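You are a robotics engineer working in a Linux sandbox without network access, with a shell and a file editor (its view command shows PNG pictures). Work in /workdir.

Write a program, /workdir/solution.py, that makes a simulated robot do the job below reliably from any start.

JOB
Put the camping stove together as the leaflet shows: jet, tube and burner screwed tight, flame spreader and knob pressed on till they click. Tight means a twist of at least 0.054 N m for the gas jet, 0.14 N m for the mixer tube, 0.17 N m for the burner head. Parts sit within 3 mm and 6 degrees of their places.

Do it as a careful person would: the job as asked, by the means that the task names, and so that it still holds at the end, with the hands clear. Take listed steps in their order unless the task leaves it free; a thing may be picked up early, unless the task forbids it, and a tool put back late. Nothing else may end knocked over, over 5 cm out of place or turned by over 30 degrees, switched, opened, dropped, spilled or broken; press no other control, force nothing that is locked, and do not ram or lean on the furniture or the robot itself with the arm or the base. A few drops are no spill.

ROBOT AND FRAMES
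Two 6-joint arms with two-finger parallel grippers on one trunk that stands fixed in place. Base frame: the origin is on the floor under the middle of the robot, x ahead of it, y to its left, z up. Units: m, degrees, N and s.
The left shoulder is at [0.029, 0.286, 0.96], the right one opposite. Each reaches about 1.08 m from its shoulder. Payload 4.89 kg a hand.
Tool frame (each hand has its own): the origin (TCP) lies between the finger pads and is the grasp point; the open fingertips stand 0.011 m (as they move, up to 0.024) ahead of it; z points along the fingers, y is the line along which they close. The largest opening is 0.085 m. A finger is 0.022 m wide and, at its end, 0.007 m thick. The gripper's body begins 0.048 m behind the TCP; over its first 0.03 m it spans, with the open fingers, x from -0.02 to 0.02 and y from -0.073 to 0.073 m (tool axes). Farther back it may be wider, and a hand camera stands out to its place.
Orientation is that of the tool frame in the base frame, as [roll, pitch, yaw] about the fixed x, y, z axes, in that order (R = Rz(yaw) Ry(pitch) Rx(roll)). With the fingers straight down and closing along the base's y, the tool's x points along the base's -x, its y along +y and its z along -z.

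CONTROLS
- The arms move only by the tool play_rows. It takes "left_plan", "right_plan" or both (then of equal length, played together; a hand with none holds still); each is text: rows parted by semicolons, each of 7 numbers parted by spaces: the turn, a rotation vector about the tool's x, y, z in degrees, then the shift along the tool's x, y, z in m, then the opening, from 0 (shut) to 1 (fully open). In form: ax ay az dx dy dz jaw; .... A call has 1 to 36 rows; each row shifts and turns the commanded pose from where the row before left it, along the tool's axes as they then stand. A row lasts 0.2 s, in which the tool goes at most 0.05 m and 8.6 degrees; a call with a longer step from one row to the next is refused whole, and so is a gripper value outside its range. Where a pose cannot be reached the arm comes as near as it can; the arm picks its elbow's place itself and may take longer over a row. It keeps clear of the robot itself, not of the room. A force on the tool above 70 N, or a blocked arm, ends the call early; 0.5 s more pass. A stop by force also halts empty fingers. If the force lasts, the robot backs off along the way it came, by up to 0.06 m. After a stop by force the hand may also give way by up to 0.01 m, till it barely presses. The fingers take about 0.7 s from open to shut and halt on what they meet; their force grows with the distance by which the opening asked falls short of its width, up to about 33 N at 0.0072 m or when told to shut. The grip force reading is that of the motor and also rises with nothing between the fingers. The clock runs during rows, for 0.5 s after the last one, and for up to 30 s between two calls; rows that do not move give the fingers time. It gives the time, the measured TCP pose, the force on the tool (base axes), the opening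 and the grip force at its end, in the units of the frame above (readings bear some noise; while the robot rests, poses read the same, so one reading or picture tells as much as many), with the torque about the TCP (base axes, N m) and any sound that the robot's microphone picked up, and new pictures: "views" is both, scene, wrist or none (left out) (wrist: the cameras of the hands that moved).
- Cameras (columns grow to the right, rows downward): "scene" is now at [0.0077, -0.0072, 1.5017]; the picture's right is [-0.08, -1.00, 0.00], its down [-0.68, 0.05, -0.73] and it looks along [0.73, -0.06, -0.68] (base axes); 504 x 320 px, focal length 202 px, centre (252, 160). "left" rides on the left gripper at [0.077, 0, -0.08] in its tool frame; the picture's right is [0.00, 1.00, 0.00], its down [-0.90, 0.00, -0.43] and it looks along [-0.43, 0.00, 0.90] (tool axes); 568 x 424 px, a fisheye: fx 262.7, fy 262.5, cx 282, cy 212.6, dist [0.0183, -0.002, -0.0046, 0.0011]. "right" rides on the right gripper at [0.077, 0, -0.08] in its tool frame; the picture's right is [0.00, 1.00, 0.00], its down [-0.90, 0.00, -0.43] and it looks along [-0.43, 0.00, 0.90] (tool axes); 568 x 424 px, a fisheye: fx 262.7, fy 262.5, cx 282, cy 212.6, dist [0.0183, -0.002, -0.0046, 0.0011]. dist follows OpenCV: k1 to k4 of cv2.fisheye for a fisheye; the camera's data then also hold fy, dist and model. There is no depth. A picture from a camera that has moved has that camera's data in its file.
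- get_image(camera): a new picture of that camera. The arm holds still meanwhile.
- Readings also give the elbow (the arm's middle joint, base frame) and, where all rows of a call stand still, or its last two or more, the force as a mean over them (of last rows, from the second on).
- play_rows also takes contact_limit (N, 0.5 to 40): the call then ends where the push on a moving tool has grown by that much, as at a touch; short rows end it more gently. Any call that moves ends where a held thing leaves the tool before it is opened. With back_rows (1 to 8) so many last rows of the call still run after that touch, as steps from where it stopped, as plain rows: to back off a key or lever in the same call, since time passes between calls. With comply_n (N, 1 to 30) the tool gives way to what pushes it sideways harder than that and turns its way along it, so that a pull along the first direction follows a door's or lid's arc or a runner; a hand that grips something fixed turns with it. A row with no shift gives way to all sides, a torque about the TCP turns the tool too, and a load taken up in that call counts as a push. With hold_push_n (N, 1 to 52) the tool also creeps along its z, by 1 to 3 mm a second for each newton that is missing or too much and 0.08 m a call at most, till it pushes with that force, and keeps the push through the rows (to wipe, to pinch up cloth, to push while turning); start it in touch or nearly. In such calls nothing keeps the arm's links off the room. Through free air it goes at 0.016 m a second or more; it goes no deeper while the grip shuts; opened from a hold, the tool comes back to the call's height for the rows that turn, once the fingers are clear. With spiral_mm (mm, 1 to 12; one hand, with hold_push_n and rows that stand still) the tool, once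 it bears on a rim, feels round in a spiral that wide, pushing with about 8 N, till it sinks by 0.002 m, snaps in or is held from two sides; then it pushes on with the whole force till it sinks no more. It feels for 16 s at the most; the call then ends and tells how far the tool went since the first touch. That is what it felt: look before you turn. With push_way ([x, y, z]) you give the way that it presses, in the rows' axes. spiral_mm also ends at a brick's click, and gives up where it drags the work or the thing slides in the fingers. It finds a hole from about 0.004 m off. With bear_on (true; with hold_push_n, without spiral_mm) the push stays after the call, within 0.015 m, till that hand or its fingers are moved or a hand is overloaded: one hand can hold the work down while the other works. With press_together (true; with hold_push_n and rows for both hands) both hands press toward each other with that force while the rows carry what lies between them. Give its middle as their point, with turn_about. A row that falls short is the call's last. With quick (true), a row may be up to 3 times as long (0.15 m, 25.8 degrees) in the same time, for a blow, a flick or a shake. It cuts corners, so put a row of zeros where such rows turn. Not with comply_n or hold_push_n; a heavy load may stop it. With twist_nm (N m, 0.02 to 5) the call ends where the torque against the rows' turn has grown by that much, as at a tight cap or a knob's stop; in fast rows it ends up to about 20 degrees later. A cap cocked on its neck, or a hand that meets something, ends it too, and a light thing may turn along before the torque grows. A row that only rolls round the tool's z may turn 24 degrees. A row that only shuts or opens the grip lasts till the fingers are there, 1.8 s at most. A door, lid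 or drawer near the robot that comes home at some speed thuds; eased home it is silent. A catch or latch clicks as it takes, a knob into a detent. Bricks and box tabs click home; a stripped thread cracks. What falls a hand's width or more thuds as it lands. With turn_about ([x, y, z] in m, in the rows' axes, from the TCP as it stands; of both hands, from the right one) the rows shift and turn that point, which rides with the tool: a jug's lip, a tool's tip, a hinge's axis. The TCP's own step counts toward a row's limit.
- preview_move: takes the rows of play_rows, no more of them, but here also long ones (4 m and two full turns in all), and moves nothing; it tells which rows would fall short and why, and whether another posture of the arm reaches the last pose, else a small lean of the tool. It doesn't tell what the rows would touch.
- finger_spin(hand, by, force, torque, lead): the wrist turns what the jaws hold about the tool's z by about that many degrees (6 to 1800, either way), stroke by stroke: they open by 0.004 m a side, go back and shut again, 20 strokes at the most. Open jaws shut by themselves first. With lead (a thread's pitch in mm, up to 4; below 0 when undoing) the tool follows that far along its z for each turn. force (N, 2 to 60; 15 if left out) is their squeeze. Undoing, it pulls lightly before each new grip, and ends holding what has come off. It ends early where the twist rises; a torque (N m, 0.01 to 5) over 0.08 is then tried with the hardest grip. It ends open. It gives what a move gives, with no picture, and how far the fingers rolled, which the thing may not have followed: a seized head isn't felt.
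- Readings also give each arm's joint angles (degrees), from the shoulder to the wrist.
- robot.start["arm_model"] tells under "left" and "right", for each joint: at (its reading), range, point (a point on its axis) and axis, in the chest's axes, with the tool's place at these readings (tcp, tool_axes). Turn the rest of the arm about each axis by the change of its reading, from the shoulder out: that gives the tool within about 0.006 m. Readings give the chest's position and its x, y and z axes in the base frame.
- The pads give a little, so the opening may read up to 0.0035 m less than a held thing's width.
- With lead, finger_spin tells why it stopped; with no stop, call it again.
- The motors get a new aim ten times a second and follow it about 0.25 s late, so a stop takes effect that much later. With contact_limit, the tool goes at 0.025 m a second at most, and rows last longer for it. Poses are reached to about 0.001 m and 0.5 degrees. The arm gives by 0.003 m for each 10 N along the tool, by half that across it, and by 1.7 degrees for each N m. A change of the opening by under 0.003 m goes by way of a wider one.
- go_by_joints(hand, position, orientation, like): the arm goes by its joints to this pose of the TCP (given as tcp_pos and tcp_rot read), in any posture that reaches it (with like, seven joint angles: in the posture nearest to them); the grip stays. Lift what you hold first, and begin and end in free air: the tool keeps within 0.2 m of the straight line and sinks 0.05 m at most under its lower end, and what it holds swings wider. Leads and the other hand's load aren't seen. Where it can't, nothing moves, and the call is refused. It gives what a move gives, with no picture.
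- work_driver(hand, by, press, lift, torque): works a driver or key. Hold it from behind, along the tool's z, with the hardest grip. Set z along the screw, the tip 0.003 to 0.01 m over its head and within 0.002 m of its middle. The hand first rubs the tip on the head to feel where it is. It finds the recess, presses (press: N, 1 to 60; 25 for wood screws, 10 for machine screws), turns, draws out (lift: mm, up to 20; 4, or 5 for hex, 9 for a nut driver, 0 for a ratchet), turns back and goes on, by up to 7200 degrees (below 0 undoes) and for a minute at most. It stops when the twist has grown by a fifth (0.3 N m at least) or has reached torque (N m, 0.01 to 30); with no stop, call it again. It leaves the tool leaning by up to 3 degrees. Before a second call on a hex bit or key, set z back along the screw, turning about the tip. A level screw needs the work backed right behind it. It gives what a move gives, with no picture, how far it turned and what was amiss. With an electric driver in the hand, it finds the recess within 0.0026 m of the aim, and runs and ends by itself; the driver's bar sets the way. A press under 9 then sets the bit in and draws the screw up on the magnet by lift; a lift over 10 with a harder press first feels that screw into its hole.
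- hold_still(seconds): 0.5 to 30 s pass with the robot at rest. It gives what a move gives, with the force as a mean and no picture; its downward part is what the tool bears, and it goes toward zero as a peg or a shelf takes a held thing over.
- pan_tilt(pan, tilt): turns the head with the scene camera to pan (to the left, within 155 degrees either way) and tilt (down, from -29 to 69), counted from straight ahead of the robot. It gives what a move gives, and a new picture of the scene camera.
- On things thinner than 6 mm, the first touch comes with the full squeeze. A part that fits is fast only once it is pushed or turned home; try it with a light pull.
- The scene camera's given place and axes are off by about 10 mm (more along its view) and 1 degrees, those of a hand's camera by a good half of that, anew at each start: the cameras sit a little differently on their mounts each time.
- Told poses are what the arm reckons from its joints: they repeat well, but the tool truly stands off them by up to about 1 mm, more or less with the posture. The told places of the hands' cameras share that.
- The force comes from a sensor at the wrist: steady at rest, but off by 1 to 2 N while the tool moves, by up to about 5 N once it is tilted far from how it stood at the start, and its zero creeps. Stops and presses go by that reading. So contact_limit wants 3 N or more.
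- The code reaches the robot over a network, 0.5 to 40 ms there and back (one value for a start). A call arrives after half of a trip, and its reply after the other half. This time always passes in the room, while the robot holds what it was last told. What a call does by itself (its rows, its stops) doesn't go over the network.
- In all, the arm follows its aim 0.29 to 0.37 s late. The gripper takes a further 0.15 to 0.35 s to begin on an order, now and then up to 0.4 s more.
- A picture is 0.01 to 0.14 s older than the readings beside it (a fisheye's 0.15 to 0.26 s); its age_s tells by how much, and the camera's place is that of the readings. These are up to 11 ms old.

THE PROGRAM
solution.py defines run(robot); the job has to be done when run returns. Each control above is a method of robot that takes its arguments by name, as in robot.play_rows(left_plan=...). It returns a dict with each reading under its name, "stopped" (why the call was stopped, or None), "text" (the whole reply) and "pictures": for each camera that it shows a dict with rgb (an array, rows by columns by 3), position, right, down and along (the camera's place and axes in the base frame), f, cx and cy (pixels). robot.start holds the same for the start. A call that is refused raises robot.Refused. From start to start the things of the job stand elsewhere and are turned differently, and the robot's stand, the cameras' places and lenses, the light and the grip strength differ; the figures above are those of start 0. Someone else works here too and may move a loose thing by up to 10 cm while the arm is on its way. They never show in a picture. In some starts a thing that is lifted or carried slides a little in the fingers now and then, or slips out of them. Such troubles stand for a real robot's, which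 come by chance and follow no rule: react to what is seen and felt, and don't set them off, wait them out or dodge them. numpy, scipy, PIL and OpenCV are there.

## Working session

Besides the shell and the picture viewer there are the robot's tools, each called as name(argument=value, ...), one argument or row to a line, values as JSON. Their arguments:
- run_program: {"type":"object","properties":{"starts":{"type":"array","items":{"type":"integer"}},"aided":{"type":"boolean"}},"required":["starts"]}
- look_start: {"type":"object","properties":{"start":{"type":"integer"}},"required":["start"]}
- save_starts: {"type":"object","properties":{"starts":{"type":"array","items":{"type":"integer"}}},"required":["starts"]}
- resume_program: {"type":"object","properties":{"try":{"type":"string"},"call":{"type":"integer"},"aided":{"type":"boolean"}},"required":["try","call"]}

Start 0 reads:
time_s: 0.0
left_tcp_pos: [0.5996, 0.1569, 1.0448]
left_tcp_rot: [-179.9, 0.1, -180.0]
left_wrist_force: [0.0, 0.0, 0.0]
left_wrist_torque: [0.0, 0.0, 0.0]
left_width: 0.0851
left_grasp_force: 0.0
left_joint angles: [13.1, 13.9, 0.0, 88.7, 102.8, 90.0, 13.1]
left_elbow: [0.1582, 0.39, 1.3721]
right_tcp_pos: [0.5517, -0.3003, 1.0489]
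right_tcp_rot: [180.0, 0.0, 180.0]
right_wrist_force: [0.0, 0.0, 0.0]
right_wrist_torque: [0.0, 0.0, 0.0]
right_width: 0.0851
right_grasp_force: 0.1
right_joint angles: [-1.7, 1.0, 0.0, 102.8, 103.9, 90.0, -1.6]
right_elbow: [0.0681, -0.4129, 1.385]
chest position: [-0.0002, 0.0001, 0.9601]
chest axes: [[1.0, 0.0, 0.0], [0.0, 1.0, 0.0], [0.0, 0.0, 1.0]]
head pan, tilt: [-4.4, 42.9]
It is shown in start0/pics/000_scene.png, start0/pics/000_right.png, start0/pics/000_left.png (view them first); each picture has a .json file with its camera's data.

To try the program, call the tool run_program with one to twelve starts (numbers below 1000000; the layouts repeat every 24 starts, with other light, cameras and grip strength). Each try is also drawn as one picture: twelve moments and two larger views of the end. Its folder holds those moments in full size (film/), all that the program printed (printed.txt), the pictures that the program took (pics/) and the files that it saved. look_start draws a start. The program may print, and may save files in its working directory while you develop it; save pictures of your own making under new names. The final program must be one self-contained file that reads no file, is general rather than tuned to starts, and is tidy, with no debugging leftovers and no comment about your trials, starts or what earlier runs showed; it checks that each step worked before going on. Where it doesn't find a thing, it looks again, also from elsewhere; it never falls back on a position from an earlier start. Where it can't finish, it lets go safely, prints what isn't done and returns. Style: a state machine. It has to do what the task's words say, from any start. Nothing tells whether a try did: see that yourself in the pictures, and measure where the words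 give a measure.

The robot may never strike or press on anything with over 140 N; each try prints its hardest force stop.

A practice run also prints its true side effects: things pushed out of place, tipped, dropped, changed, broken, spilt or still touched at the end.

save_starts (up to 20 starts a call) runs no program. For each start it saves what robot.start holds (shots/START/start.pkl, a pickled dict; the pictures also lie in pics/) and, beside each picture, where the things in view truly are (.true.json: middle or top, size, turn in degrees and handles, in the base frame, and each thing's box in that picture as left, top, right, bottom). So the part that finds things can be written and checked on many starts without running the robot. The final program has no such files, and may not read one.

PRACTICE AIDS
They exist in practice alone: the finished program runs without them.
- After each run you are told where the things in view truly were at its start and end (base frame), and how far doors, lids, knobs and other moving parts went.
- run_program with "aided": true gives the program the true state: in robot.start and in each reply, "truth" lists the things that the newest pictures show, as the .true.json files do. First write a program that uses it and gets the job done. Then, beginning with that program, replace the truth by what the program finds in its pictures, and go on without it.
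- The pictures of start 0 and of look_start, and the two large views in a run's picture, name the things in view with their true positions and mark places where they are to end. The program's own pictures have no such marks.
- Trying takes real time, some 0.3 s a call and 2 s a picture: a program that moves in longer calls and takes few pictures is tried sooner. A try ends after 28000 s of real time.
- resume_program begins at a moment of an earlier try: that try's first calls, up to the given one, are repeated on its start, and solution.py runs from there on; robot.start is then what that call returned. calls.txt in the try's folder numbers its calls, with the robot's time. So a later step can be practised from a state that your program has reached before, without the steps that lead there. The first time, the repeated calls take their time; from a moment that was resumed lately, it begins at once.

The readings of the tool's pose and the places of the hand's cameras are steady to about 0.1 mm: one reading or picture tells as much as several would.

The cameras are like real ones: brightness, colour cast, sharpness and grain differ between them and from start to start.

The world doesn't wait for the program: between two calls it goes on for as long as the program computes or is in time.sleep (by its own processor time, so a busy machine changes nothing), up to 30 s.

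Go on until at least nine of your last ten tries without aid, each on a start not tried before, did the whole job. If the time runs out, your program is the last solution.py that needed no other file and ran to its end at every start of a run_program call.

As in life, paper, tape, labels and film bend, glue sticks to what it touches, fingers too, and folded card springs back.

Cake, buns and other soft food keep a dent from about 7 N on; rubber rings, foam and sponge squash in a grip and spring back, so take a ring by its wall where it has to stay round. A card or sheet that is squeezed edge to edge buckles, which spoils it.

```bash
cd /workdir; ls -laR . | head -50; nproc; free -g; python3 -c "import cv2, numpy, scipy; print(cv2.__version__, numpy.__version__, scipy.__version__)"; python3 --version
```

```text
.:
total 16
drwxr-xr-x  4 agent agent 4096 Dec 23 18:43 .
drwxr-xr-x 22 root  root  4096 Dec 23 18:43 ..
drwxr-xr-x  2 agent agent 4096 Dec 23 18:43 pics
drwxr-xr-x  3 agent agent 4096 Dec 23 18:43 start0

./pics:
total 8
drwxr-xr-x 2 agent agent 4096 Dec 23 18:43 .
drwxr-xr-x 4 agent agent 4096 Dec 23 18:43 ..

./start0:
total 12
drwxr-xr-x 3 agent agent 4096 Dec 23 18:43 .
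drwxr-xr-x 4 agent agent 4096 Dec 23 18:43 ..
drwxr-xr-x 2 agent agent 4096 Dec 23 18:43 pics

./start0/pics:
total 944
drwxr-xr-x 2 agent agent   4096 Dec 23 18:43 .
drwxr-xr-x 3 agent agent   4096 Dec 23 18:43 ..
-rw-r--r-- 1 agent agent    273 Jan  1  1970 000_left.json
-rw-r--r-- 1 agent agent 384508 Jan  1  1970 000_left.png
-rw-r--r-- 1 agent agent    272 Jan  1  1970 000_right.json
-rw-r--r-- 1 agent agent 329272 Jan  1  1970 000_right.png
-rw-r--r-- 1 agent agent    200 Jan  1  1970 000_scene.json
-rw-r--r-- 1 agent agent 225598 Jan  1  1970 000_scene.png
2
               total        used        free      shared  buff/cache   available
Mem:               3           0           3           0           0           3
Swap:              0           0           0
4.12.0 2.3.5 1.16.1
Python 3.13.15
```

View /workdir/start0/pics/000_scene.png

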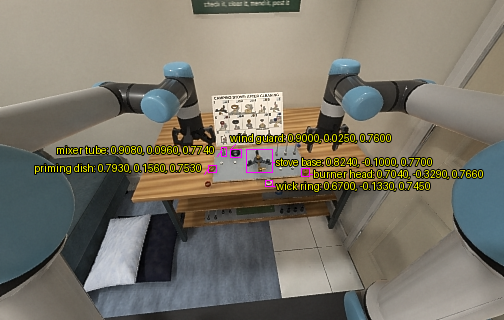

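View /workdir/start0/pics/000_right.png

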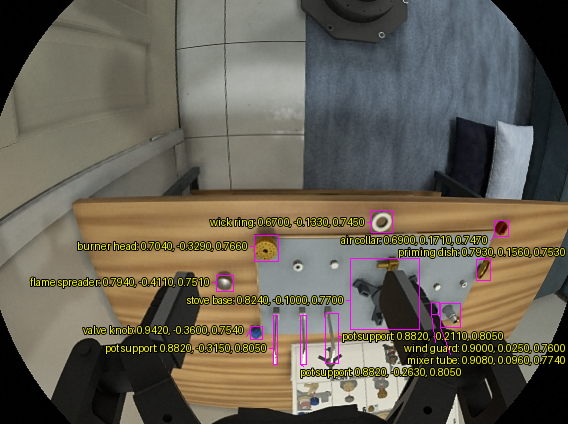

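View /workdir/start0/pics/000_left.png

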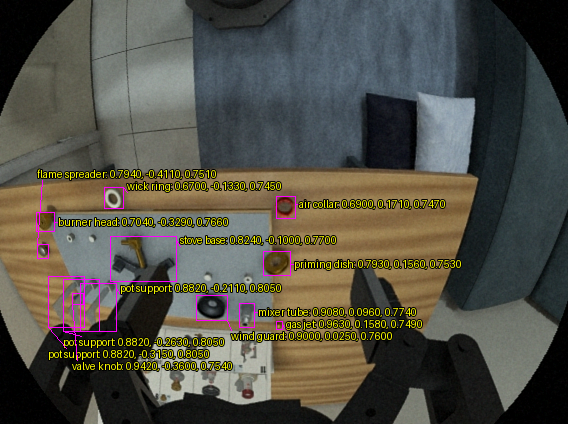

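save_starts(
  starts=[0,1,2,3,4,5,6,7,8,9,10,11,12,13,14,15,16,17,18,19],
)

```text
shots/0: start.pkl, pics/000_scene.true.json, pics/000_right.true.json, pics/000_left.true.json
shots/1: start.pkl, pics/000_scene.true.json, pics/000_right.true.json, pics/000_left.true.json
shots/2: start.pkl, pics/000_scene.true.json, pics/000_right.true.json, pics/000_left.true.json
shots/3: start.pkl, pics/000_scene.true.json, pics/000_right.true.json, pics/000_left.true.json
shots/4: start.pkl, pics/000_scene.true.json, pics/000_right.true.json, pics/000_left.true.json
shots/5: start.pkl, pics/000_scene.true.json, pics/000_right.true.json, pics/000_left.true.json
shots/6: start.pkl, pics/000_scene.true.json, pics/000_right.true.json, pics/000_left.true.json
shots/7: start.pkl, pics/000_scene.true.json, pics/000_right.true.json, pics/000_left.true.json
shots/8: start.pkl, pics/000_scene.true.json, pics/000_right.true.json, pics/000_left.true.json
shots/9: start.pkl, pics/000_scene.true.json, pics/000_right.true.json, pics/000_left.true.json
shots/10: start.pkl, pics/000_scene.true.json, pics/000_right.true.json, pics/000_left.true.json
shots/11: start.pkl, pics/000_scene.true.json, pics/000_right.true.json, pics/000_left.true.json
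shots/12: start.pkl, pics/000_scene.true.json, pics/000_right.true.json, pics/000_left.true.json
shots/13: start.pkl, pics/000_scene.true.json, pics/000_right.true.json, pics/000_left.true.json
shots/14: start.pkl, pics/000_scene.true.json, pics/000_right.true.json, pics/000_left.true.json
shots/15: start.pkl, pics/000_scene.true.json, pics/000_right.true.json, pics/000_left.true.json
shots/16: start.pkl, pics/000_scene.true.json, pics/000_right.true.json, pics/000_left.true.json
shots/17: start.pkl, pics/000_scene.true.json, pics/000_right.true.json, pics/000_left.true.json
shots/18: start.pkl, pics/000_scene.true.json, pics/000_right.true.json, pics/000_left.true.json
shots/19: start.pkl, pics/000_scene.true.json, pics/000_right.true.json, pics/000_left.true.json
```

look_start(
  start=1,
)

```text
time_s: 0.0
left_tcp_pos: [0.5296, 0.1833, 1.0734]
left_tcp_rot: [-179.9, 0.0, -180.0]
left_wrist_force: [0.0, 0.0, 0.0]
left_wrist_torque: [0.0, 0.0, 0.0]
left_width: 0.0853
left_grasp_force: 0.1
left_joint angles: [12.0, 3.0, 0.0, 97.1, 100.2, 89.9, 11.9]
left_elbow: [0.0809, 0.408, 1.3838]
right_tcp_pos: [0.5819, -0.3784, 1.0525]
right_tcp_rot: [-179.9, 0.0, -179.9]
right_wrist_force: [0.0, 0.0, 0.0]
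right_wrist_torque: [0.0, 0.0, 0.0]
right_width: 0.0853
right_grasp_force: 0.1
right_joint angles: [-10.2, 3.3, 0.0, 99.9, 103.3, 90.1, -10.3]
right_elbow: [0.085, -0.4169, 1.3839]
chest position: [0.0001, -0.0002, 0.9599]
chest axes: [[1.0, 0.0, 0.0], [0.0, 1.0, 0.0], [0.0, 0.0, 1.0]]
head pan, tilt: [3.1, 44.4]
pictures: runs/002_start1/pics/000_scene.png, runs/002_start1/pics/000_right.png, runs/002_start1/pics/000_left.png
```

```bash
cd /workdir; cat start0/pics/*.json
```

```text
{"position": [0.5227, 0.1568, 1.1238], "right": [-0.0002, 1.0, -0.0003], "down": [0.9012, 0.0003, 0.4335], "along": [0.4335, -0.0003, -0.9012], "f": 262.7, "cx": 282.0, "cy": 212.6, "fy": 262.5, "dist": [0.0183, -0.002, -0.0046, 0.0011], "model": "fisheye", "age_s": 0.248}{"position": [0.4752, -0.3006, 1.1298], "right": [0.0004, 1.0, 0.0006], "down": [0.9023, -0.0006, 0.4312], "along": [0.4312, 0.0004, -0.9023], "f": 262.7, "cx": 282.0, "cy": 212.6, "fy": 262.5, "dist": [0.0183, -0.002, -0.0046, 0.0011], "model": "fisheye", "age_s": 0.188}{"position": [0.0077, -0.0072, 1.5017], "right": [-0.0763, -0.9971, 0.0], "down": [-0.6789, 0.0519, -0.7324], "along": [0.7303, -0.0559, -0.6808], "f": 202.3, "cx": 252.0, "cy": 160.0, "age_s": 0.052}
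```

```bash
cd /workdir; python3 -c "
import json
for c in ['scene','right','left']:
    d=json.load(open(f'shots/0/pics/000_{c}.true.json'))
    print(c)
    if isinstance(d,dict):
        print(d.keys())
    for t in (d if isinstance(d,list) else d.get('things',d)): print(t)
"; python3 -c "
import pickle
d=pickle.load(open('/workdir/shots/0/start.pkl','rb'))
for k,v in d.items():
    if k!='pictures': print(k, v)
for k,v in d['pictures'].items():
    print(k,{a:(b if a!='rgb' else b.shape) for a,b in v.items()})
"
```

```text
scene
dict_keys(['time_s', 'things'])
{'name': 'pot support', 'centre': [0.882, -0.211, 0.805], 'size': [0.044, 0.003, 0.108], 'yaw': 180.0, 'tilt': 1, 'foot_top_z': [0.751, 0.86]}
{'name': 'pot support', 'centre': [0.882, -0.263, 0.805], 'size': [0.044, 0.003, 0.108], 'yaw': 180.0, 'tilt': 1, 'foot_top_z': [0.751, 0.86]}
{'name': 'pot support', 'centre': [0.882, -0.315, 0.805], 'size': [0.044, 0.003, 0.108], 'yaw': 180.0, 'tilt': 1, 'foot_top_z': [0.751, 0.86]}
{'name': 'priming dish', 'centre': [0.793, 0.156, 0.753], 'size': [0.048, 0.048, 0.009], 'yaw': 67.0, 'tilt': 24, 'foot_top_z': [0.736, 0.77], 'box': [208, 165, 216, 172]}
{'name': 'wick ring', 'centre': [0.67, -0.133, 0.745], 'size': [0.037, 0.037, 0.01], 'yaw': 20.0, 'tilt': 0, 'foot_top_z': [0.74, 0.75], 'box': [265, 180, 272, 186]}
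{'name': 'air collar', 'centre': [0.69, 0.171, 0.747], 'size': [0.03, 0.03, 0.014], 'yaw': 141.0, 'tilt': 0, 'foot_top_z': [0.74, 0.754]}
{'name': 'wind guard', 'centre': [0.9, 0.025, 0.76], 'size': [0.058, 0.058, 0.018], 'yaw': -90.0, 'tilt': 0, 'foot_top_z': [0.751, 0.769], 'box': [230, 149, 241, 157]}
{'name': 'gas jet', 'centre': [0.963, 0.158, 0.749], 'size': [0.014, 0.012, 0.019], 'yaw': 46.0, 'tilt': 0, 'foot_top_z': [0.74, 0.758]}
{'name': 'mixer tube', 'centre': [0.908, 0.096, 0.774], 'size': [0.028, 0.028, 0.046], 'yaw': -161.0, 'tilt': 0, 'foot_top_z': [0.751, 0.797], 'box': [221, 147, 226, 156]}
{'name': 'burner head', 'centre': [0.704, -0.329, 0.766], 'size': [0.038, 0.038, 0.03], 'yaw': -50.0, 'tilt': 0, 'foot_top_z': [0.751, 0.781], 'box': [301, 168, 309, 176]}
{'name': 'flame spreader', 'centre': [0.794, -0.411, 0.751], 'size': [0.03, 0.03, 0.022], 'yaw': -36.0, 'tilt': 0, 'foot_top_z': [0.74, 0.762]}
{'name': 'valve knob', 'centre': [0.942, -0.36, 0.754], 'size': [0.026, 0.026, 0.018], 'yaw': -176.0, 'tilt': 41, 'foot_top_z': [0.738, 0.77]}
{'name': 'stove base', 'centre': [0.824, -0.1, 0.77], 'size': [0.141, 0.164, 0.038], 'yaw': -90.0, 'tilt': 0, 'foot_top_z': [0.751, 0.789], 'box': [246, 149, 272, 172]}
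right
dict_keys(['time_s', 'things'])
{'name': 'pot support', 'centre': [0.882, -0.211, 0.805], 'size': [0.044, 0.003, 0.108], 'yaw': 180.0, 'tilt': 1, 'foot_top_z': [0.751, 0.86], 'box': [325, 313, 338, 363]}
{'name': 'pot support', 'centre': [0.882, -0.263, 0.805], 'size': [0.044, 0.003, 0.108], 'yaw': 180.0, 'tilt': 1, 'foot_top_z': [0.751, 0.86], 'box': [300, 315, 306, 364]}
{'name': 'pot support', 'centre': [0.882, -0.315, 0.805], 'size': [0.044, 0.003, 0.108], 'yaw': 180.0, 'tilt': 1, 'foot_top_z': [0.751, 0.86], 'box': [273, 315, 277, 364]}
{'name': 'priming dish', 'centre': [0.793, 0.156, 0.753], 'size': [0.048, 0.048, 0.009], 'yaw': 67.0, 'tilt': 24, 'foot_top_z': [0.736, 0.77], 'box': [476, 259, 490, 280]}
{'name': 'wick ring', 'centre': [0.67, -0.133, 0.745], 'size': [0.037, 0.037, 0.01], 'yaw': 20.0, 'tilt': 0, 'foot_top_z': [0.74, 0.75], 'box': [371, 210, 392, 232]}
{'name': 'air collar', 'centre': [0.69, 0.171, 0.747], 'size': [0.03, 0.03, 0.014], 'yaw': 141.0, 'tilt': 0, 'foot_top_z': [0.74, 0.754], 'box': [494, 220, 508, 236]}
{'name': 'wind guard', 'centre': [0.9, 0.025, 0.76], 'size': [0.058, 0.058, 0.018], 'yaw': -90.0, 'tilt': 0, 'foot_top_z': [0.751, 0.769], 'box': [431, 302, 439, 314]}
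{'name': 'gas jet', 'centre': [0.963, 0.158, 0.749], 'size': [0.014, 0.012, 0.019], 'yaw': 46.0, 'tilt': 0, 'foot_top_z': [0.74, 0.758]}
{'name': 'mixer tube', 'centre': [0.908, 0.096, 0.774], 'size': [0.028, 0.028, 0.046], 'yaw': -161.0, 'tilt': 0, 'foot_top_z': [0.751, 0.797], 'box': [440, 303, 460, 327]}
{'name': 'burner head', 'centre': [0.704, -0.329, 0.766], 'size': [0.038, 0.038, 0.03], 'yaw': -50.0, 'tilt': 0, 'foot_top_z': [0.751, 0.781], 'box': [254, 235, 278, 261]}
{'name': 'flame spreader', 'centre': [0.794, -0.411, 0.751], 'size': [0.03, 0.03, 0.022], 'yaw': -36.0, 'tilt': 0, 'foot_top_z': [0.74, 0.762], 'box': [216, 275, 233, 291]}
{'name': 'valve knob', 'centre': [0.942, -0.36, 0.754], 'size': [0.026, 0.026, 0.018], 'yaw': -176.0, 'tilt': 41, 'foot_top_z': [0.738, 0.77], 'box': [250, 326, 262, 339]}
{'name': 'stove base', 'centre': [0.824, -0.1, 0.77], 'size': [0.141, 0.164, 0.038], 'yaw': -90.0, 'tilt': 0, 'foot_top_z': [0.751, 0.789], 'box': [350, 258, 419, 329]}
left
dict_keys(['time_s', 'things'])
{'name': 'pot support', 'centre': [0.882, -0.211, 0.805], 'size': [0.044, 0.003, 0.108], 'yaw': 180.0, 'tilt': 1, 'foot_top_z': [0.751, 0.86], 'box': [80, 283, 116, 331]}
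{'name': 'pot support', 'centre': [0.882, -0.263, 0.805], 'size': [0.044, 0.003, 0.108], 'yaw': 180.0, 'tilt': 1, 'foot_top_z': [0.751, 0.86], 'box': [63, 279, 99, 331]}
{'name': 'pot support', 'centre': [0.882, -0.315, 0.805], 'size': [0.044, 0.003, 0.108], 'yaw': 180.0, 'tilt': 1, 'foot_top_z': [0.751, 0.86], 'box': [48, 276, 84, 327]}
{'name': 'priming dish', 'centre': [0.793, 0.156, 0.753], 'size': [0.048, 0.048, 0.009], 'yaw': 67.0, 'tilt': 24, 'foot_top_z': [0.736, 0.77], 'box': [263, 251, 290, 275]}
{'name': 'wick ring', 'centre': [0.67, -0.133, 0.745], 'size': [0.037, 0.037, 0.01], 'yaw': 20.0, 'tilt': 0, 'foot_top_z': [0.74, 0.75], 'box': [104, 187, 123, 208]}
{'name': 'air collar', 'centre': [0.69, 0.171, 0.747], 'size': [0.03, 0.03, 0.014], 'yaw': 141.0, 'tilt': 0, 'foot_top_z': [0.74, 0.754], 'box': [276, 196, 295, 218]}
{'name': 'wind guard', 'centre': [0.9, 0.025, 0.76], 'size': [0.058, 0.058, 0.018], 'yaw': -90.0, 'tilt': 0, 'foot_top_z': [0.751, 0.769], 'box': [196, 295, 227, 320]}
{'name': 'gas jet', 'centre': [0.963, 0.158, 0.749], 'size': [0.014, 0.012, 0.019], 'yaw': 46.0, 'tilt': 0, 'foot_top_z': [0.74, 0.758], 'box': [276, 321, 282, 329]}
{'name': 'mixer tube', 'centre': [0.908, 0.096, 0.774], 'size': [0.028, 0.028, 0.046], 'yaw': -161.0, 'tilt': 0, 'foot_top_z': [0.751, 0.797], 'box': [239, 303, 254, 327]}
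{'name': 'burner head', 'centre': [0.704, -0.329, 0.766], 'size': [0.038, 0.038, 0.03], 'yaw': -50.0, 'tilt': 0, 'foot_top_z': [0.751, 0.781], 'box': [36, 212, 54, 231]}
{'name': 'flame spreader', 'centre': [0.794, -0.411, 0.751], 'size': [0.03, 0.03, 0.022], 'yaw': -36.0, 'tilt': 0, 'foot_top_z': [0.74, 0.762], 'box': [37, 244, 48, 258]}
{'name': 'valve knob', 'centre': [0.942, -0.36, 0.754], 'size': [0.026, 0.026, 0.018], 'yaw': -176.0, 'tilt': 41, 'foot_top_z': [0.738, 0.77], 'box': [72, 293, 83, 304]}
{'name': 'stove base', 'centre': [0.824, -0.1, 0.77], 'size': [0.141, 0.164, 0.038], 'yaw': -90.0, 'tilt': 0, 'foot_top_z': [0.751, 0.789], 'box': [110, 236, 176, 281]}
stopped None
text time_s: 0.0
left_tcp_pos: [0.5996, 0.1569, 1.0448]
left_tcp_rot: [-179.9, 0.1, -180.0]
left_wrist_force: [0.0, 0.0, 0.0]
left_wrist_torque: [0.0, 0.0, 0.0]
left_width: 0.0851
left_grasp_force: 0.0
left_joint angles: [13.1, 13.9, 0.0, 88.7, 102.8, 90.0, 13.1]
left_elbow: [0.1582, 0.39, 1.3721]
right_tcp_pos: [0.5517, -0.3003, 1.0489]
right_tcp_rot: [180.0, 0.0, 180.0]
right_wrist_force: [0.0, 0.0, 0.0]
right_wrist_torque: [0.0, 0.0, 0.0]
right_width: 0.0851
right_grasp_force: 0.1
right_joint angles: [-1.7, 1.0, 0.0, 102.8, 103.9, 90.0, -1.6]
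right_elbow: [0.0681, -0.4129, 1.385]
chest position: [-0.0002, 0.0001, 0.9601]
chest axes: [[1.0, 0.0, 0.0], [0.0, 1.0, 0.0], [0.0, 0.0, 1.0]]
head pan, tilt: [-4.4, 42.9]
time_s 0.0
left_tcp_pos [0.5996, 0.1569, 1.0448]
left_tcp_rot [-179.9, 0.1, -180.0]
left_wrist_force [0.0, 0.0, 0.0]
left_wrist_torque [0.0, 0.0, 0.0]
left_width 0.0851
left_grasp_force 0.0
left_joint angles [13.1, 13.9, 0.0, 88.7, 102.8, 90.0, 13.1]
left_elbow [0.1582, 0.39, 1.3721]
right_tcp_pos [0.5517, -0.3003, 1.0489]
right_tcp_rot [180.0, 0.0, 180.0]
right_wrist_force [0.0, 0.0, 0.0]
right_wrist_torque [0.0, 0.0, 0.0]
right_width 0.0851
right_grasp_force 0.1
right_joint angles [-1.7, 1.0, 0.0, 102.8, 103.9, 90.0, -1.6]
right_elbow [0.0681, -0.4129, 1.385]
chest position [-0.0002, 0.0001, 0.9601]
chest axes [[1.0, 0.0, 0.0], [0.0, 1.0, 0.0], [0.0, 0.0, 1.0]]
head pan, tilt [-4.4, 42.9]
arm_model {'left': {'at': [13.1, 13.94, 0.0, 88.7, 102.76, 89.97, 13.09], 'range': [[-170.0, 170.0], [-95.0, 112.0], [0.0, 0.0], [2.0, 164.0], [-66.0, 273.0], [-170.0, 170.0], [-175.0, 175.0]], 'point': [[0.06, 0.42, 0.0], [0.0287, 0.2856, 0.0], [0.0287, 0.2856, 0.0], [0.1582, 0.39, 0.4125], [0.5307, 0.3033, 0.3267], [0.5019, 0.1796, 0.3267], [0.5995, 0.1568, 0.2269]], 'axis': [[0.0, 0.0, -1.0], [0.2267, 0.974, 0.0], [0.0, 0.0, 0.0], [0.2267, 0.974, 0.0], [-0.2267, -0.974, 0.0], [0.974, -0.2267, 0.002], [-0.0018, 0.001, 1.0]], 'slides': [False, False, False, False, False, False, False], 'tcp': [0.5997, 0.1567, 0.0848], 'tool_axes': [[-1.0, 0.0001, -0.0018], [0.0001, 1.0, -0.001], [0.0018, -0.001, -1.0]]}, 'right': {'at': [-1.68, 1.03, 0.0, 102.85, 103.85, 90.01, -1.64], 'range': [[-170.0, 170.0], [-95.0, 112.0], [0.0, 0.0], [2.0, 164.0], [-66.0, 273.0], [-170.0, 170.0], [-175.0, 175.0]], 'point': [[0.06, -0.42, 0.0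], [0.0641, -0.2821, 0.0], [0.0641, -0.2821, 0.0], [0.0679, -0.4132, 0.4249], [0.4483, -0.4244, 0.3309], [0.452, -0.2974, 0.3309], [0.5519, -0.3004, 0.2308]], 'axis': [[0.0, 0.0, 1.0], [0.0293, 0.9996, 0.0], [0.0, 0.0, 0.0], [0.0293, 0.9996, 0.0], [-0.0293, -0.9996, 0.0], [-0.9996, 0.0293, 0.0005], [-0.0005, -0.0002, -1.0]], 'slides': [False, False, False, False, False, False, False], 'tcp': [0.5518, -0.3004, 0.0888], 'tool_axes': [[-1.0, 0.0008, 0.0005], [0.0008, 1.0, -0.0002], [-0.0005, -0.0002, -1.0]]}}
scene {'position': array([ 0.0077, -0.0072,  1.5017]), 'right': array([-0.0763, -0.9971,  0.    ]), 'down': array([-0.6789,  0.0519, -0.7324]), 'along': array([ 0.7303, -0.0559, -0.6808]), 'f': 202.3, 'cx': 252.0, 'cy': 160.0, 'age_s': 0.052, 'rgb': (320, 504, 3)}
right {'position': array([ 0.4752, -0.3006,  1.1298]), 'right': array([4.e-04, 1.e+00, 6.e-04]), 'down': array([ 9.023e-01, -6.000e-04,  4.312e-01]), 'along': array([ 4.312e-01,  4.000e-04, -9.023e-01]), 'f': 262.7, 'cx': 282.0, 'cy': 212.6, 'fy': 262.5, 'dist': array([ 0.0183, -0.002 , -0.0046,  0.0011]), 'model': 'fisheye', 'age_s': 0.188, 'rgb': (424, 568, 3)}
left {'position': array([0.5227, 0.1568, 1.1238]), 'right': array([-2.e-04,  1.e+00, -3.e-04]), 'down': array([9.012e-01, 3.000e-04, 4.335e-01]), 'along': array([ 4.335e-01, -3.000e-04, -9.012e-01]), 'f': 262.7, 'cx': 282.0, 'cy': 212.6, 'fy': 262.5, 'dist': array([ 0.0183, -0.002 , -0.0046,  0.0011]), 'model': 'fisheye', 'age_s': 0.248, 'rgb': (424, 568, 3)}
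```

View /workdir/runs/002_start1/pics/000_right.png

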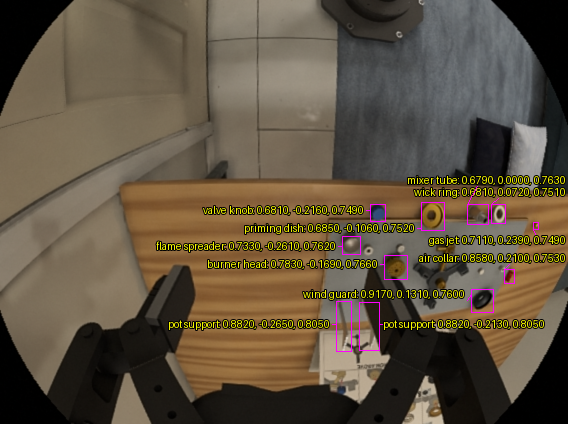

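save_starts(
  starts=[20,21,22,23,24,25,48,49],
)

```text
shots/20: start.pkl, pics/000_scene.true.json, pics/000_right.true.json, pics/000_left.true.json
shots/21: start.pkl, pics/000_scene.true.json, pics/000_right.true.json, pics/000_left.true.json
shots/22: start.pkl, pics/000_scene.true.json, pics/000_right.true.json, pics/000_left.true.json
shots/23: start.pkl, pics/000_scene.true.json, pics/000_right.true.json, pics/000_left.true.json
shots/24: start.pkl, pics/000_scene.true.json, pics/000_right.true.json, pics/000_left.true.json
shots/25: start.pkl, pics/000_scene.true.json, pics/000_right.true.json, pics/000_left.true.json
shots/48: start.pkl, pics/000_scene.true.json, pics/000_right.true.json, pics/000_left.true.json
shots/49: start.pkl, pics/000_scene.true.json, pics/000_right.true.json, pics/000_left.true.json
```

```bash
cd /workdir; cat > tab.py <<'E'
import json,sys,os
from collections import defaultdict
D=defaultdict(list)
for s in list(range(26))+[48,49]:
    if not os.path.exists(f'shots/{s}'): continue
    seen={}
    for c in ['scene','right','left']:
        d=json.load(open(f'shots/{s}/pics/000_{c}.true.json'))
        for t in d['things']:
            seen[(t['name'],tuple(t['centre']))]=t
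    for k,t in seen.items():
        D[t['name']].append((s,t))
for n,l in D.items():
    print(n, set(tuple(t['size']) for s,t in l))
    print('  '+' | '.join(f"{s}: {t['centre'][0]:.3f} {t['centre'][1]:.3f} {t['centre'][2]:.3f} y{t['yaw']:.0f} t{t['tilt']}" for s,t in l))
E
python3 tab.py
```

```text
pot support {(0.044, 0.003, 0.108)}
  0: 0.882 -0.211 0.805 y180 t1 | 0: 0.882 -0.263 0.805 y180 t1 | 0: 0.882 -0.315 0.805 y180 t1 | 1: 0.882 -0.213 0.805 y180 t1 | 1: 0.882 -0.265 0.805 y180 t1 | 2: 0.932 -0.261 0.805 y-180 t2 | 2: 0.932 -0.313 0.805 y-180 t2 | 3: 0.932 -0.061 0.805 y180 t1 | 3: 0.932 -0.113 0.805 y180 t1 | 3: 0.932 -0.165 0.805 y180 t1 | 4: 0.932 -0.111 0.805 y180 t1 | 4: 0.932 -0.163 0.805 y180 t1 | 4: 0.932 -0.215 0.805 y180 t1 | 5: 0.932 -0.111 0.805 y180 t1 | 5: 0.932 -0.163 0.805 y180 t1 | 5: 0.932 -0.215 0.805 y180 t1 | 6: 0.882 -0.111 0.805 y180 t1 | 6: 0.882 -0.163 0.805 y180 t1 | 6: 0.882 -0.215 0.805 y180 t1 | 7: 0.882 -0.161 0.805 y180 t1 | 7: 0.882 -0.213 0.805 y180 t1 | 7: 0.882 -0.265 0.805 y180 t1 | 8: 0.932 -0.211 0.805 y180 t1 | 8: 0.932 -0.263 0.805 y180 t1 | 8: 0.932 -0.315 0.805 y180 t1 | 9: 0.882 -0.111 0.805 y180 t1 | 9: 0.882 -0.163 0.805 y180 t1 | 9: 0.882 -0.215 0.805 y180 t1 | 10: 0.832 -0.211 0.805 y180 t1 | 10: 0.832 -0.263 0.805 y180 t1 | 10: 0.832 -0.315 0.805 y180 t1 | 11: 0.882 -0.211 0.805 y180 t1 | 11: 0.882 -0.263 0.805 y180 t1 | 11: 0.882 -0.315 0.805 y180 t1 | 12: 0.882 -0.161 0.805 y180 t1 | 12: 0.882 -0.213 0.805 y180 t1 | 12: 0.882 -0.265 0.805 y180 t1 | 13: 0.932 -0.211 0.805 y180 t1 | 13: 0.932 -0.263 0.805 y180 t1 | 13: 0.932 -0.315 0.805 y180 t1 | 14: 0.832 -0.111 0.805 y180 t1 | 14: 0.832 -0.163 0.805 y180 t1 | 14: 0.832 -0.215 0.805 y180 t1 | 15: 0.882 -0.261 0.805 y180 t1 | 15: 0.882 -0.313 0.805 y180 t1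 | 15: 0.882 -0.365 0.805 y180 t1 | 16: 0.882 -0.111 0.805 y180 t1 | 16: 0.882 -0.163 0.805 y180 t1 | 16: 0.882 -0.215 0.805 y180 t1 | 17: 0.932 -0.161 0.805 y180 t1 | 17: 0.932 -0.213 0.805 y180 t1 | 17: 0.932 -0.265 0.805 y180 t1 | 18: 0.932 -0.111 0.805 y180 t1 | 18: 0.932 -0.163 0.805 y180 t1 | 18: 0.932 -0.215 0.805 y180 t1 | 19: 0.882 -0.111 0.805 y180 t1 | 19: 0.882 -0.163 0.805 y180 t1 | 19: 0.882 -0.215 0.805 y180 t1 | 20: 0.832 -0.111 0.805 y180 t1 | 20: 0.832 -0.163 0.805 y180 t1 | 20: 0.832 -0.215 0.805 y180 t1 | 21: 0.832 -0.161 0.805 y180 t1 | 21: 0.832 -0.213 0.805 y180 t1 | 21: 0.832 -0.265 0.805 y180 t1 | 22: 0.882 -0.161 0.805 y180 t1 | 22: 0.882 -0.213 0.805 y180 t1 | 22: 0.882 -0.265 0.805 y180 t1 | 23: 0.932 -0.211 0.805 y180 t1 | 23: 0.932 -0.263 0.805 y180 t1 | 23: 0.932 -0.315 0.805 y180 t1 | 24: 0.882 -0.211 0.805 y180 t1 | 24: 0.882 -0.263 0.805 y180 t1 | 24: 0.882 -0.315 0.805 y180 t1 | 25: 0.882 -0.161 0.805 y180 t1 | 25: 0.882 -0.213 0.805 y180 t1 | 25: 0.882 -0.265 0.805 y180 t1 | 48: 0.882 -0.211 0.805 y180 t1 | 48: 0.882 -0.263 0.805 y180 t1 | 48: 0.882 -0.315 0.805 y180 t1 | 49: 0.882 -0.161 0.805 y180 t1 | 49: 0.882 -0.213 0.805 y180 t1 | 49: 0.882 -0.265 0.805 y180 t1
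priming dish {(0.048, 0.048, 0.009)}
  0: 0.793 0.156 0.753 y67 t24 | 1: 0.685 -0.106 0.752 y0 t21 | 2: 0.887 0.059 0.755 y180 t0 | 3: 0.734 0.003 0.752 y-94 t20 | 4: 0.752 0.049 0.755 y-98 t0 | 5: 0.733 0.032 0.752 y170 t19 | 6: 0.840 0.329 0.744 y-170 t0 | 7: 0.821 0.287 0.744 y-158 t0 | 8: 0.817 0.233 0.744 y-107 t0 | 9: 0.731 0.260 0.752 y-169 t20 | 10: 0.617 -0.137 0.744 y2 t0 | 11: 0.721 0.027 0.755 y136 t0 | 12: 0.695 0.274 0.744 y-64 t0 | 13: 0.800 0.105 0.755 y-90 t0 | 14: 0.616 0.007 0.744 y97 t0 | 15: 0.676 -0.137 0.750 y42 t16 | 16: 0.844 0.352 0.744 y51 t0 | 17: 0.730 0.033 0.751 y100 t17 | 18: 0.978 0.207 0.755 y171 t0 | 19: 0.886 0.167 0.755 y-125 t0 | 20: 0.638 0.062 0.753 y103 t23 | 21: 0.651 0.268 0.744 y127 t0 | 22: 0.683 0.178 0.751 y84 t19 | 23: 0.778 0.220 0.744 y-178 t0 | 24: 0.793 0.156 0.753 y67 t24 | 25: 0.685 -0.106 0.752 y0 t21 | 48: 0.793 0.156 0.753 y67 t24 | 49: 0.685 -0.106 0.752 y0 t21
wick ring {(0.037, 0.037, 0.01)}
  0: 0.670 -0.133 0.745 y20 t0 | 1: 0.681 0.072 0.751 y-178 t21 | 2: 0.716 -0.105 0.745 y-145 t0 | 3: 0.733 0.238 0.751 y-48 t23 | 4: 0.946 0.335 0.745 y109 t0 | 5: 0.940 0.256 0.753 y9 t31 | 6: 0.675 0.200 0.745 y-70 t0 | 7: 0.930 0.068 0.756 y-135 t0 | 8: 0.717 -0.081 0.745 y123 t0 | 9: 0.662 -0.183 0.745 y-147 t0 | 10: 0.773 0.201 0.745 y-87 t0 | 11: 0.675 -0.123 0.745 y138 t0 | 12: 0.675 0.036 0.745 y-19 t0 | 13: 0.748 -0.112 0.756 y-142 t0 | 14: 0.790 0.304 0.745 y-179 t0 | 15: 0.752 0.051 0.756 y142 t0 | 16: 0.704 -0.009 0.756 y119 t0 | 17: 0.828 0.231 0.745 y156 t0 | 18: 0.761 0.147 0.756 y-24 t0 | 19: 0.640 -0.121 0.745 y-24 t0 | 20: 0.827 0.325 0.745 y5 t0 | 21: 0.741 0.227 0.745 y-132 t0 | 22: 0.804 0.129 0.756 y-37 t0 | 23: 0.755 -0.230 0.756 y137 t0 | 24: 0.670 -0.133 0.745 y20 t0 | 25: 0.681 0.072 0.751 y-178 t21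 | 48: 0.670 -0.133 0.745 y20 t0 | 49: 0.681 0.072 0.751 y-178 t21
air collar {(0.03, 0.03, 0.014)}
  0: 0.690 0.171 0.747 y141 t0 | 1: 0.858 0.210 0.753 y-164 t31 | 2: 0.713 0.044 0.747 y73 t0 | 3: 0.718 0.117 0.747 y11 t0 | 4: 1.032 0.258 0.747 y-162 t0 | 5: 0.991 0.058 0.758 y-117 t0 | 6: 0.688 0.137 0.754 y-83 t39 | 7: 0.672 0.096 0.747 y-101 t0 | 8: 0.962 0.199 0.747 y165 t0 | 9: 0.835 0.109 0.758 y169 t0 | 10: 0.890 -0.101 0.758 y0 t0 | 11: 0.834 0.067 0.758 y0 t0 | 12: 0.687 0.110 0.754 y120 t35 | 13: 0.998 0.116 0.758 y-54 t0 | 14: 0.639 0.069 0.755 y121 t46 | 15: 0.729 0.149 0.747 y-35 t0 | 16: 0.830 -0.101 0.758 y79 t0 | 17: 0.746 -0.059 0.758 y136 t0 | 18: 0.916 0.301 0.747 y81 t0 | 19: 0.673 0.147 0.747 y-22 t0 | 20: 0.623 0.183 0.747 y-23 t0 | 21: 0.861 0.125 0.758 y-78 t0 | 22: 0.868 0.241 0.747 y-117 t0 | 23: 0.972 0.023 0.758 y124 t0 | 24: 0.690 0.171 0.747 y141 t0 | 25: 0.858 0.210 0.753 y-164 t31 | 48: 0.690 0.171 0.747 y141 t0 | 49: 0.858 0.210 0.753 y-164 t31
wind guard {(0.058, 0.058, 0.018)}
  0: 0.900 0.025 0.760 y-90 t0 | 1: 0.917 0.131 0.760 y-160 t0 | 2: 0.727 -0.023 0.755 y106 t18 | 3: 0.937 0.353 0.749 y166 t0 | 4: 0.739 0.154 0.758 y-147 t30 | 5: 0.735 0.200 0.756 y-110 t25 | 6: 0.805 0.164 0.760 y103 t0 | 7: 0.892 0.173 0.760 y-52 t0 | 8: 0.809 0.027 0.760 y-3 t0 | 9: 0.900 0.125 0.760 y-90 t0 | 10: 0.693 0.199 0.749 y-37 t0 | 11: 0.900 0.025 0.760 y-90 t0 | 12: 0.860 0.082 0.760 y104 t0 | 13: 0.925 0.180 0.749 y-64 t0 | 14: 0.658 0.293 0.749 y146 t0 | 15: 0.860 0.132 0.749 y-79 t0 | 16: 0.728 0.289 0.749 y8 t0 | 17: 0.950 0.075 0.760 y-90 t0 | 18: 0.790 0.249 0.760 y19 t0 | 19: 0.932 0.279 0.749 y-47 t0 | 20: 0.688 0.221 0.760 y-169 t0 | 21: 0.616 0.136 0.749 y11 t0 | 22: 0.907 0.104 0.760 y-90 t0 | 23: 0.941 0.197 0.749 y68 t0 | 24: 0.900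 0.025 0.760 y-90 t0 | 25: 0.917 0.131 0.760 y-160 t0 | 48: 0.900 0.025 0.760 y-90 t0 | 49: 0.917 0.131 0.760 y-160 t0
gas jet {(0.014, 0.012, 0.019)}
  0: 0.963 0.158 0.749 y46 t0 | 1: 0.711 0.239 0.749 y54 t0 | 2: 0.990 0.060 0.760 y151 t0 | 3: 0.784 0.275 0.760 y-175 t0 | 4: 0.990 0.177 0.760 y63 t0 | 5: 0.747 -0.076 0.760 y97 t0 | 6: 0.854 0.257 0.749 y51 t0 | 7: 0.799 0.244 0.746 y50 t90 | 8: 0.863 0.053 0.760 y-115 t0 | 9: 0.685 0.088 0.746 y-92 t90 | 10: 0.632 -0.001 0.746 y88 t90 | 11: 0.748 0.181 0.749 y30 t0 | 12: 0.760 0.195 0.760 y176 t0 | 13: 0.801 0.110 0.757 y2 t90 | 14: 0.717 0.295 0.746 y22 t90 | 15: 0.798 0.079 0.760 y170 t0 | 16: 0.681 0.038 0.749 y-44 t0 | 17: 0.814 0.124 0.760 y144 t0 | 18: 0.869 0.248 0.760 y123 t0 | 19: 0.724 0.175 0.760 y-13 t0 | 20: 0.931 0.256 0.746 y53 t90 | 21: 0.635 0.054 0.746 y-108 t90 | 22: 0.861 0.181 0.760 y-170 t0 | 23: 1.010 0.164 0.749 y-165 t0 | 25: 0.711 0.239 0.749 y54 t0 | 48: 0.963 0.158 0.749 y46 t0 | 49: 0.711 0.239 0.749 y54 t0
mixer tube {(0.028, 0.028, 0.046)}
  0: 0.908 0.096 0.774 y-161 t0 | 1: 0.679 0.000 0.763 y34 t0 | 2: 0.855 -0.266 0.774 y-106 t0 | 3: 0.987 0.101 0.774 y-9 t0 | 4: 0.731 -0.140 0.763 y118 t0 | 5: 0.831 0.190 0.774 y143 t0 | 6: 0.768 0.289 0.751 y-32 t96 | 7: 0.862 0.089 0.774 y135 t0 | 8: 0.703 0.089 0.763 y175 t0 | 9: 0.652 0.191 0.763 y115 t0 | 10: 0.901 -0.238 0.774 y42 t0 | 11: 0.846 0.183 0.763 y-51 t0 | 12: 0.861 0.158 0.774 y82 t0 | 13: 0.946 0.040 0.774 y-103 t0 | 14: 0.873 0.112 0.774 y117 t0 | 15: 0.771 -0.034 0.774 y90 t0 | 16: 0.931 0.156 0.774 y-132 t0 | 17: 0.752 0.243 0.763 y-55 t0 | 18: 0.703 0.163 0.763 y50 t0 | 19: 0.701 0.074 0.774 y54 t0 | 20: 0.892 -0.027 0.774 y-36 t0 | 21: 0.805 0.230 0.763 y-77 t0 | 22: 0.949 -0.084 0.774 y1 t0 | 23: 0.875 -0.238 0.774 y-38 t0 |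 24: 0.908 0.096 0.774 y-161 t0 | 25: 0.679 0.000 0.763 y34 t0 | 48: 0.908 0.096 0.774 y-161 t0 | 49: 0.679 0.000 0.763 y34 t0
burner head {(0.038, 0.038, 0.03)}
  0: 0.704 -0.329 0.766 y-50 t0 | 1: 0.783 -0.169 0.766 y-143 t0 | 2: 0.727 -0.322 0.755 y-10 t0 | 3: 0.796 -0.226 0.757 y-120 t67 | 4: 0.718 -0.047 0.755 y-31 t0 | 5: 0.779 -0.133 0.766 y-95 t0 | 6: 0.704 -0.149 0.766 y159 t0 | 7: 0.755 0.089 0.766 y-41 t0 | 8: 0.914 -0.406 0.755 y18 t180 | 9: 0.802 -0.131 0.766 y69 t0 | 10: 0.763 -0.233 0.766 y56 t0 | 11: 0.804 -0.214 0.766 y26 t0 | 12: 0.799 -0.338 0.755 y128 t0 | 13: 0.714 -0.011 0.755 y-147 t0 | 14: 0.913 -0.265 0.757 y159 t67 | 15: 0.941 -0.157 0.766 y105 t0 | 16: 0.858 -0.269 0.755 y92 t0 | 17: 0.850 -0.224 0.766 y174 t0 | 18: 0.724 -0.175 0.757 y-93 t64 | 19: 0.786 -0.122 0.766 y-132 t0 | 20: 0.649 -0.170 0.766 y-61 t0 | 21: 0.686 -0.274 0.766 y63 t0 | 22: 0.817 -0.213 0.766 y-65 t0 | 23: 0.975 -0.382 0.755 y171 t0 | 24: 0.704 -0.329 0.766 y-50 t0 | 25: 0.783 -0.169 0.766 y-143 t0 | 48: 0.704 -0.329 0.766 y-50 t0 | 49: 0.783 -0.169 0.766 y-143 t0
flame spreader {(0.03, 0.03, 0.022)}
  0: 0.794 -0.411 0.751 y-36 t0 | 1: 0.733 -0.261 0.762 y-12 t0 | 2: 0.824 -0.389 0.751 y140 t0 | 3: 0.946 -0.233 0.751 y-57 t0 | 4: 0.764 -0.219 0.762 y-169 t0 | 5: 0.722 -0.242 0.754 y97 t90 | 6: 0.798 -0.287 0.751 y142 t0 | 7: 0.700 -0.041 0.762 y55 t0 | 8: 0.821 -0.397 0.751 y111 t0 | 9: 0.787 -0.263 0.751 y-1 t0 | 10: 0.668 -0.333 0.762 y-45 t0 | 11: 0.811 -0.393 0.751 y154 t0 | 12: 0.653 -0.118 0.751 y-139 t0 | 14: 0.666 -0.223 0.762 y-114 t0 | 15: 0.671 -0.220 0.751 y101 t0 | 16: 0.737 -0.274 0.751 y-52 t0 | 17: 0.829 -0.355 0.751 y-120 t0 | 18: 0.842 -0.213 0.762 y123 t0 | 19: 0.821 -0.295 0.751 y95 t0 | 20: 0.901 -0.224 0.762 y-87 t0 | 21: 0.610 -0.234 0.751 y-2 t0 |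 22: 0.644 0.050 0.751 y136 t180 | 23: 0.738 -0.111 0.751 y139 t0 | 24: 0.794 -0.411 0.751 y-36 t0 | 25: 0.733 -0.261 0.762 y-12 t0 | 48: 0.794 -0.411 0.751 y-36 t0 | 49: 0.733 -0.261 0.762 y-12 t0
valve knob {(0.026, 0.026, 0.018)}
  0: 0.942 -0.360 0.754 y-176 t41 | 1: 0.681 -0.216 0.749 y-116 t0 | 2: 1.003 -0.189 0.760 y-164 t0 | 3: 0.871 -0.087 0.760 y13 t0 | 4: 0.873 -0.110 0.760 y2 t0 | 5: 0.988 -0.272 0.749 y151 t0 | 6: 0.824 -0.187 0.760 y89 t0 | 7: 0.854 -0.357 0.749 y-8 t0 | 8: 0.863 -0.261 0.760 y58 t0 | 9: 0.655 -0.003 0.749 y108 t0 | 10: 0.743 -0.334 0.760 y-54 t0 | 11: 0.721 -0.344 0.760 y107 t0 | 12: 0.947 -0.193 0.760 y98 t0 | 13: 0.868 -0.345 0.760 y158 t0 | 15: 0.727 -0.413 0.749 y-12 t0 | 16: 0.948 -0.157 0.760 y-143 t0 | 17: 0.729 -0.160 0.749 y142 t0 | 18: 0.965 -0.285 0.749 y151 t0 | 19: 0.736 -0.196 0.760 y81 t0 | 20: 0.801 -0.300 0.749 y147 t0 | 21: 0.617 -0.126 0.749 y18 t0 | 22: 0.936 -0.298 0.760 y-122 t0 | 23: 0.877 -0.367 0.749 y-133 t0 | 24: 0.942 -0.360 0.754 y-176 t41 | 25: 0.681 -0.216 0.749 y-116 t0 | 48: 0.942 -0.360 0.754 y-176 t41 | 49: 0.681 -0.216 0.749 y-116 t0
stove base {(0.141, 0.164, 0.038)}
  0: 0.824 -0.100 0.770 y-90 t0 | 5: 0.874 0.000 0.770 y-90 t0 | 6: 0.824 0.000 0.770 y-90 t0 | 7: 0.824 -0.050 0.770 y-90 t0 | 9: 0.824 0.000 0.770 y-90 t0 | 10: 0.774 -0.100 0.770 y-90 t0 | 11: 0.824 -0.100 0.770 y-90 t0 | 12: 0.824 -0.050 0.770 y-90 t0 | 14: 0.774 0.000 0.770 y-90 t0 | 15: 0.824 -0.150 0.770 y-90 t0 | 17: 0.874 -0.050 0.770 y-90 t0 | 19: 0.824 0.000 0.770 y-90 t0 | 20: 0.774 0.000 0.770 y-90 t0 | 21: 0.774 -0.050 0.770 y-90 t0 | 22: 0.824 -0.050 0.770 y-90 t0 | 25: 0.824 -0.050 0.770 y-90 t0 | 48: 0.824 -0.100 0.770 y-90 t0
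stove kit board {(0.5, 0.26, 0.029)}
  5: 0.875 0.000 0.754 y-90 t0 | 6: 0.825 0.000 0.754 y-90 t0 | 9: 0.825 0.000 0.754 y-90 t0 | 10: 0.775 -0.100 0.754 y-90 t0 | 11: 0.825 -0.100 0.754 y-90 t0 | 12: 0.825 -0.050 0.754 y-90 t0 | 14: 0.775 0.000 0.754 y-90 t0 | 17: 0.875 -0.050 0.754 y-90 t0 | 19: 0.825 0.000 0.754 y-90 t0 | 20: 0.775 0.000 0.754 y-90 t0 | 21: 0.775 -0.050 0.754 y-90 t0 | 22: 0.825 -0.050 0.754 y-90 t0 | 25: 0.825 -0.050 0.754 y-90 t0 | 48: 0.825 -0.100 0.754 y-90 t0
```

```bash
cd /workdir; cat > solution.py <<'E'
import numpy as np
from scipy.spatial.transform import Rotation as Rot

def pose(r, hand):
    return np.array(r[hand+'_tcp_pos']), Rot.from_euler('xyz', r[hand+'_tcp_rot'], degrees=True).as_matrix()

class Bot:
    def __init__(s, robot):
        s.robot=robot; s.r=robot.start
    def move(s, hand, p, R, jaw=1.0, step=0.04, **kw):
        p0,R0=pose(s.r,hand)
        rv=Rot.from_matrix(R0.T@R).as_rotvec()
        n=max(1,int(np.ceil(max(np.linalg.norm(p-p0)/step, np.degrees(np.linalg.norm(rv))/8))))
        rows=[]; Rc=R0
        for i in range(n):
            d=Rc.T@(p-p0)/n
            rows.append(' '.join(f'{v:.6f}' for v in [*np.degrees(rv)/n,*d,jaw]))
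            Rc=Rc@Rot.from_rotvec(rv/n).as_matrix()
        s.r=s.robot.play_rows(**{hand+'_plan':';'.join(rows)}, **kw)
        print(hand, 'aim', np.round(p,4), 'got', s.r[hand+'_tcp_pos'], s.r[hand+'_tcp_rot'], s.r['stopped'], s.r['time_s'])
        return s.r

def down(yaw=0,pitch=0):
    return Rot.from_euler('z',yaw,degrees=True).as_matrix()@Rot.from_euler('y',-pitch,degrees=True).as_matrix()@np.diag([-1.,1,-1])

def run(robot):
    b=Bot(robot)
    print(robot.start.get('truth'))
    b.move('left',np.array([0.5,0.35,1.05]),down())
    b.move('right',np.array([0.88,-0.1,0.96]),down(0,35))
    print(b.r['text'])
    robot.get_image(camera='right')
    b.move('right',np.array([0.97,-0.16,0.90]),down(0,45))
    robot.get_image(camera='right')
    b.move('right',np.array([0.97,-0.04,0.90]),down(0,45))
    robot.get_image(camera='right')
    b.move('right',np.array([0.85,-0.1,0.95]),down(0,0))
    robot.get_image(camera='right')
    b.move('right',np.array([0.82,-0.1,0.85]),down(0,0))
    robot.get_image(camera='right')
    b.move('right',np.array([0.82,-0.1,0.95]),down(0,0))
    robot.get_image(camera='scene')
E
python3 -c "
import pickle,cv2
d=pickle.load(open('/workdir/shots/0/start.pkl','rb'))
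im=d['pictures']['scene']['rgb'][80:200,190:330,::-1]
cv2.imwrite('/tmp/a.png',cv2.resize(im,None,fx=7,fy=7,interpolation=cv2.INTER_CUBIC))
"
```

```text
(no output)
```

View /tmp/a.png

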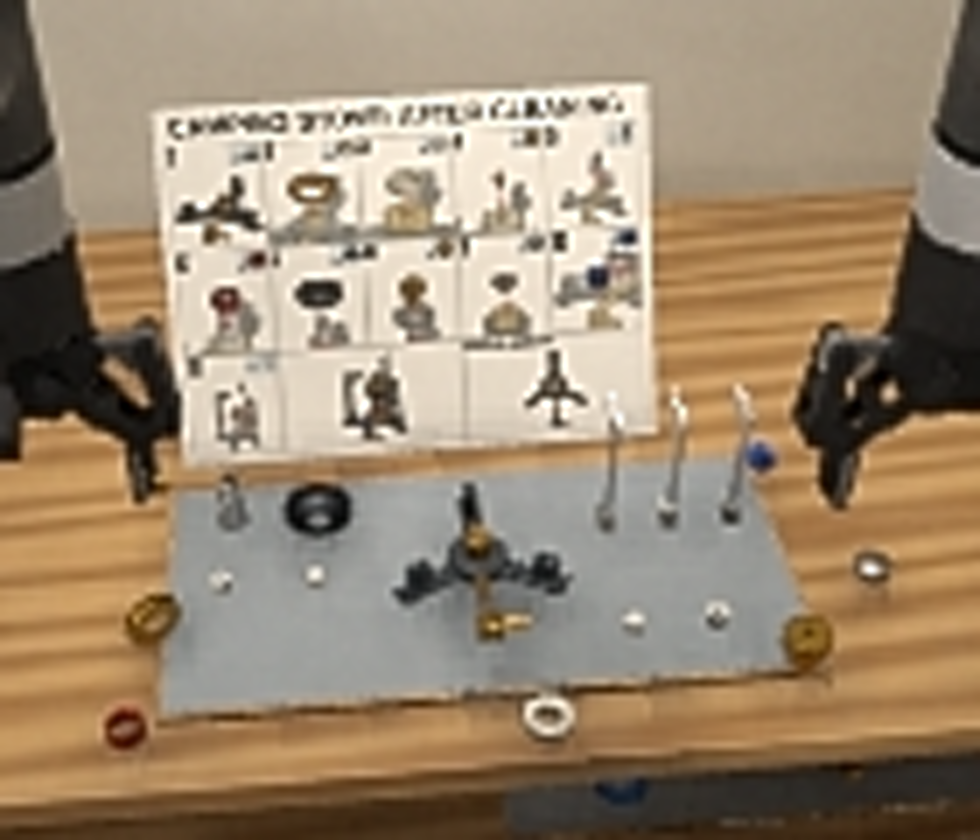

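```bash
cd /workdir; python3 - <<'E'
s=open('solution.py').read()
i=s.index('def run(')
s=s[:i]+'''def run(robot):
    b=Bot(robot)
    b.move('left',np.array([0.5,0.35,1.05]),down())
    b.move('right',np.array([0.85,-0.1,0.97]),down(0,20))
    print(b.r['text'])
    robot.get_image(camera='right')
    b.move('right',np.array([0.92,-0.16,0.93]),down(0,30))
    robot.get_image(camera='right')
    b.move('right',np.array([0.92,-0.04,0.93]),down(0,30))
    robot.get_image(camera='right')
    b.move('right',np.array([0.80,-0.1,0.95]),down(0,0))
    robot.get_image(camera='right')
    b.move('right',np.array([0.82,-0.1,0.83]),down(0,0))
    robot.get_image(camera='right')
    b.move('right',np.array([0.82,-0.1,0.95]),down(0,0))
    robot.get_image(camera='scene')
'''
open('solution.py','w').write(s)
E
```

```text
(no output)
```

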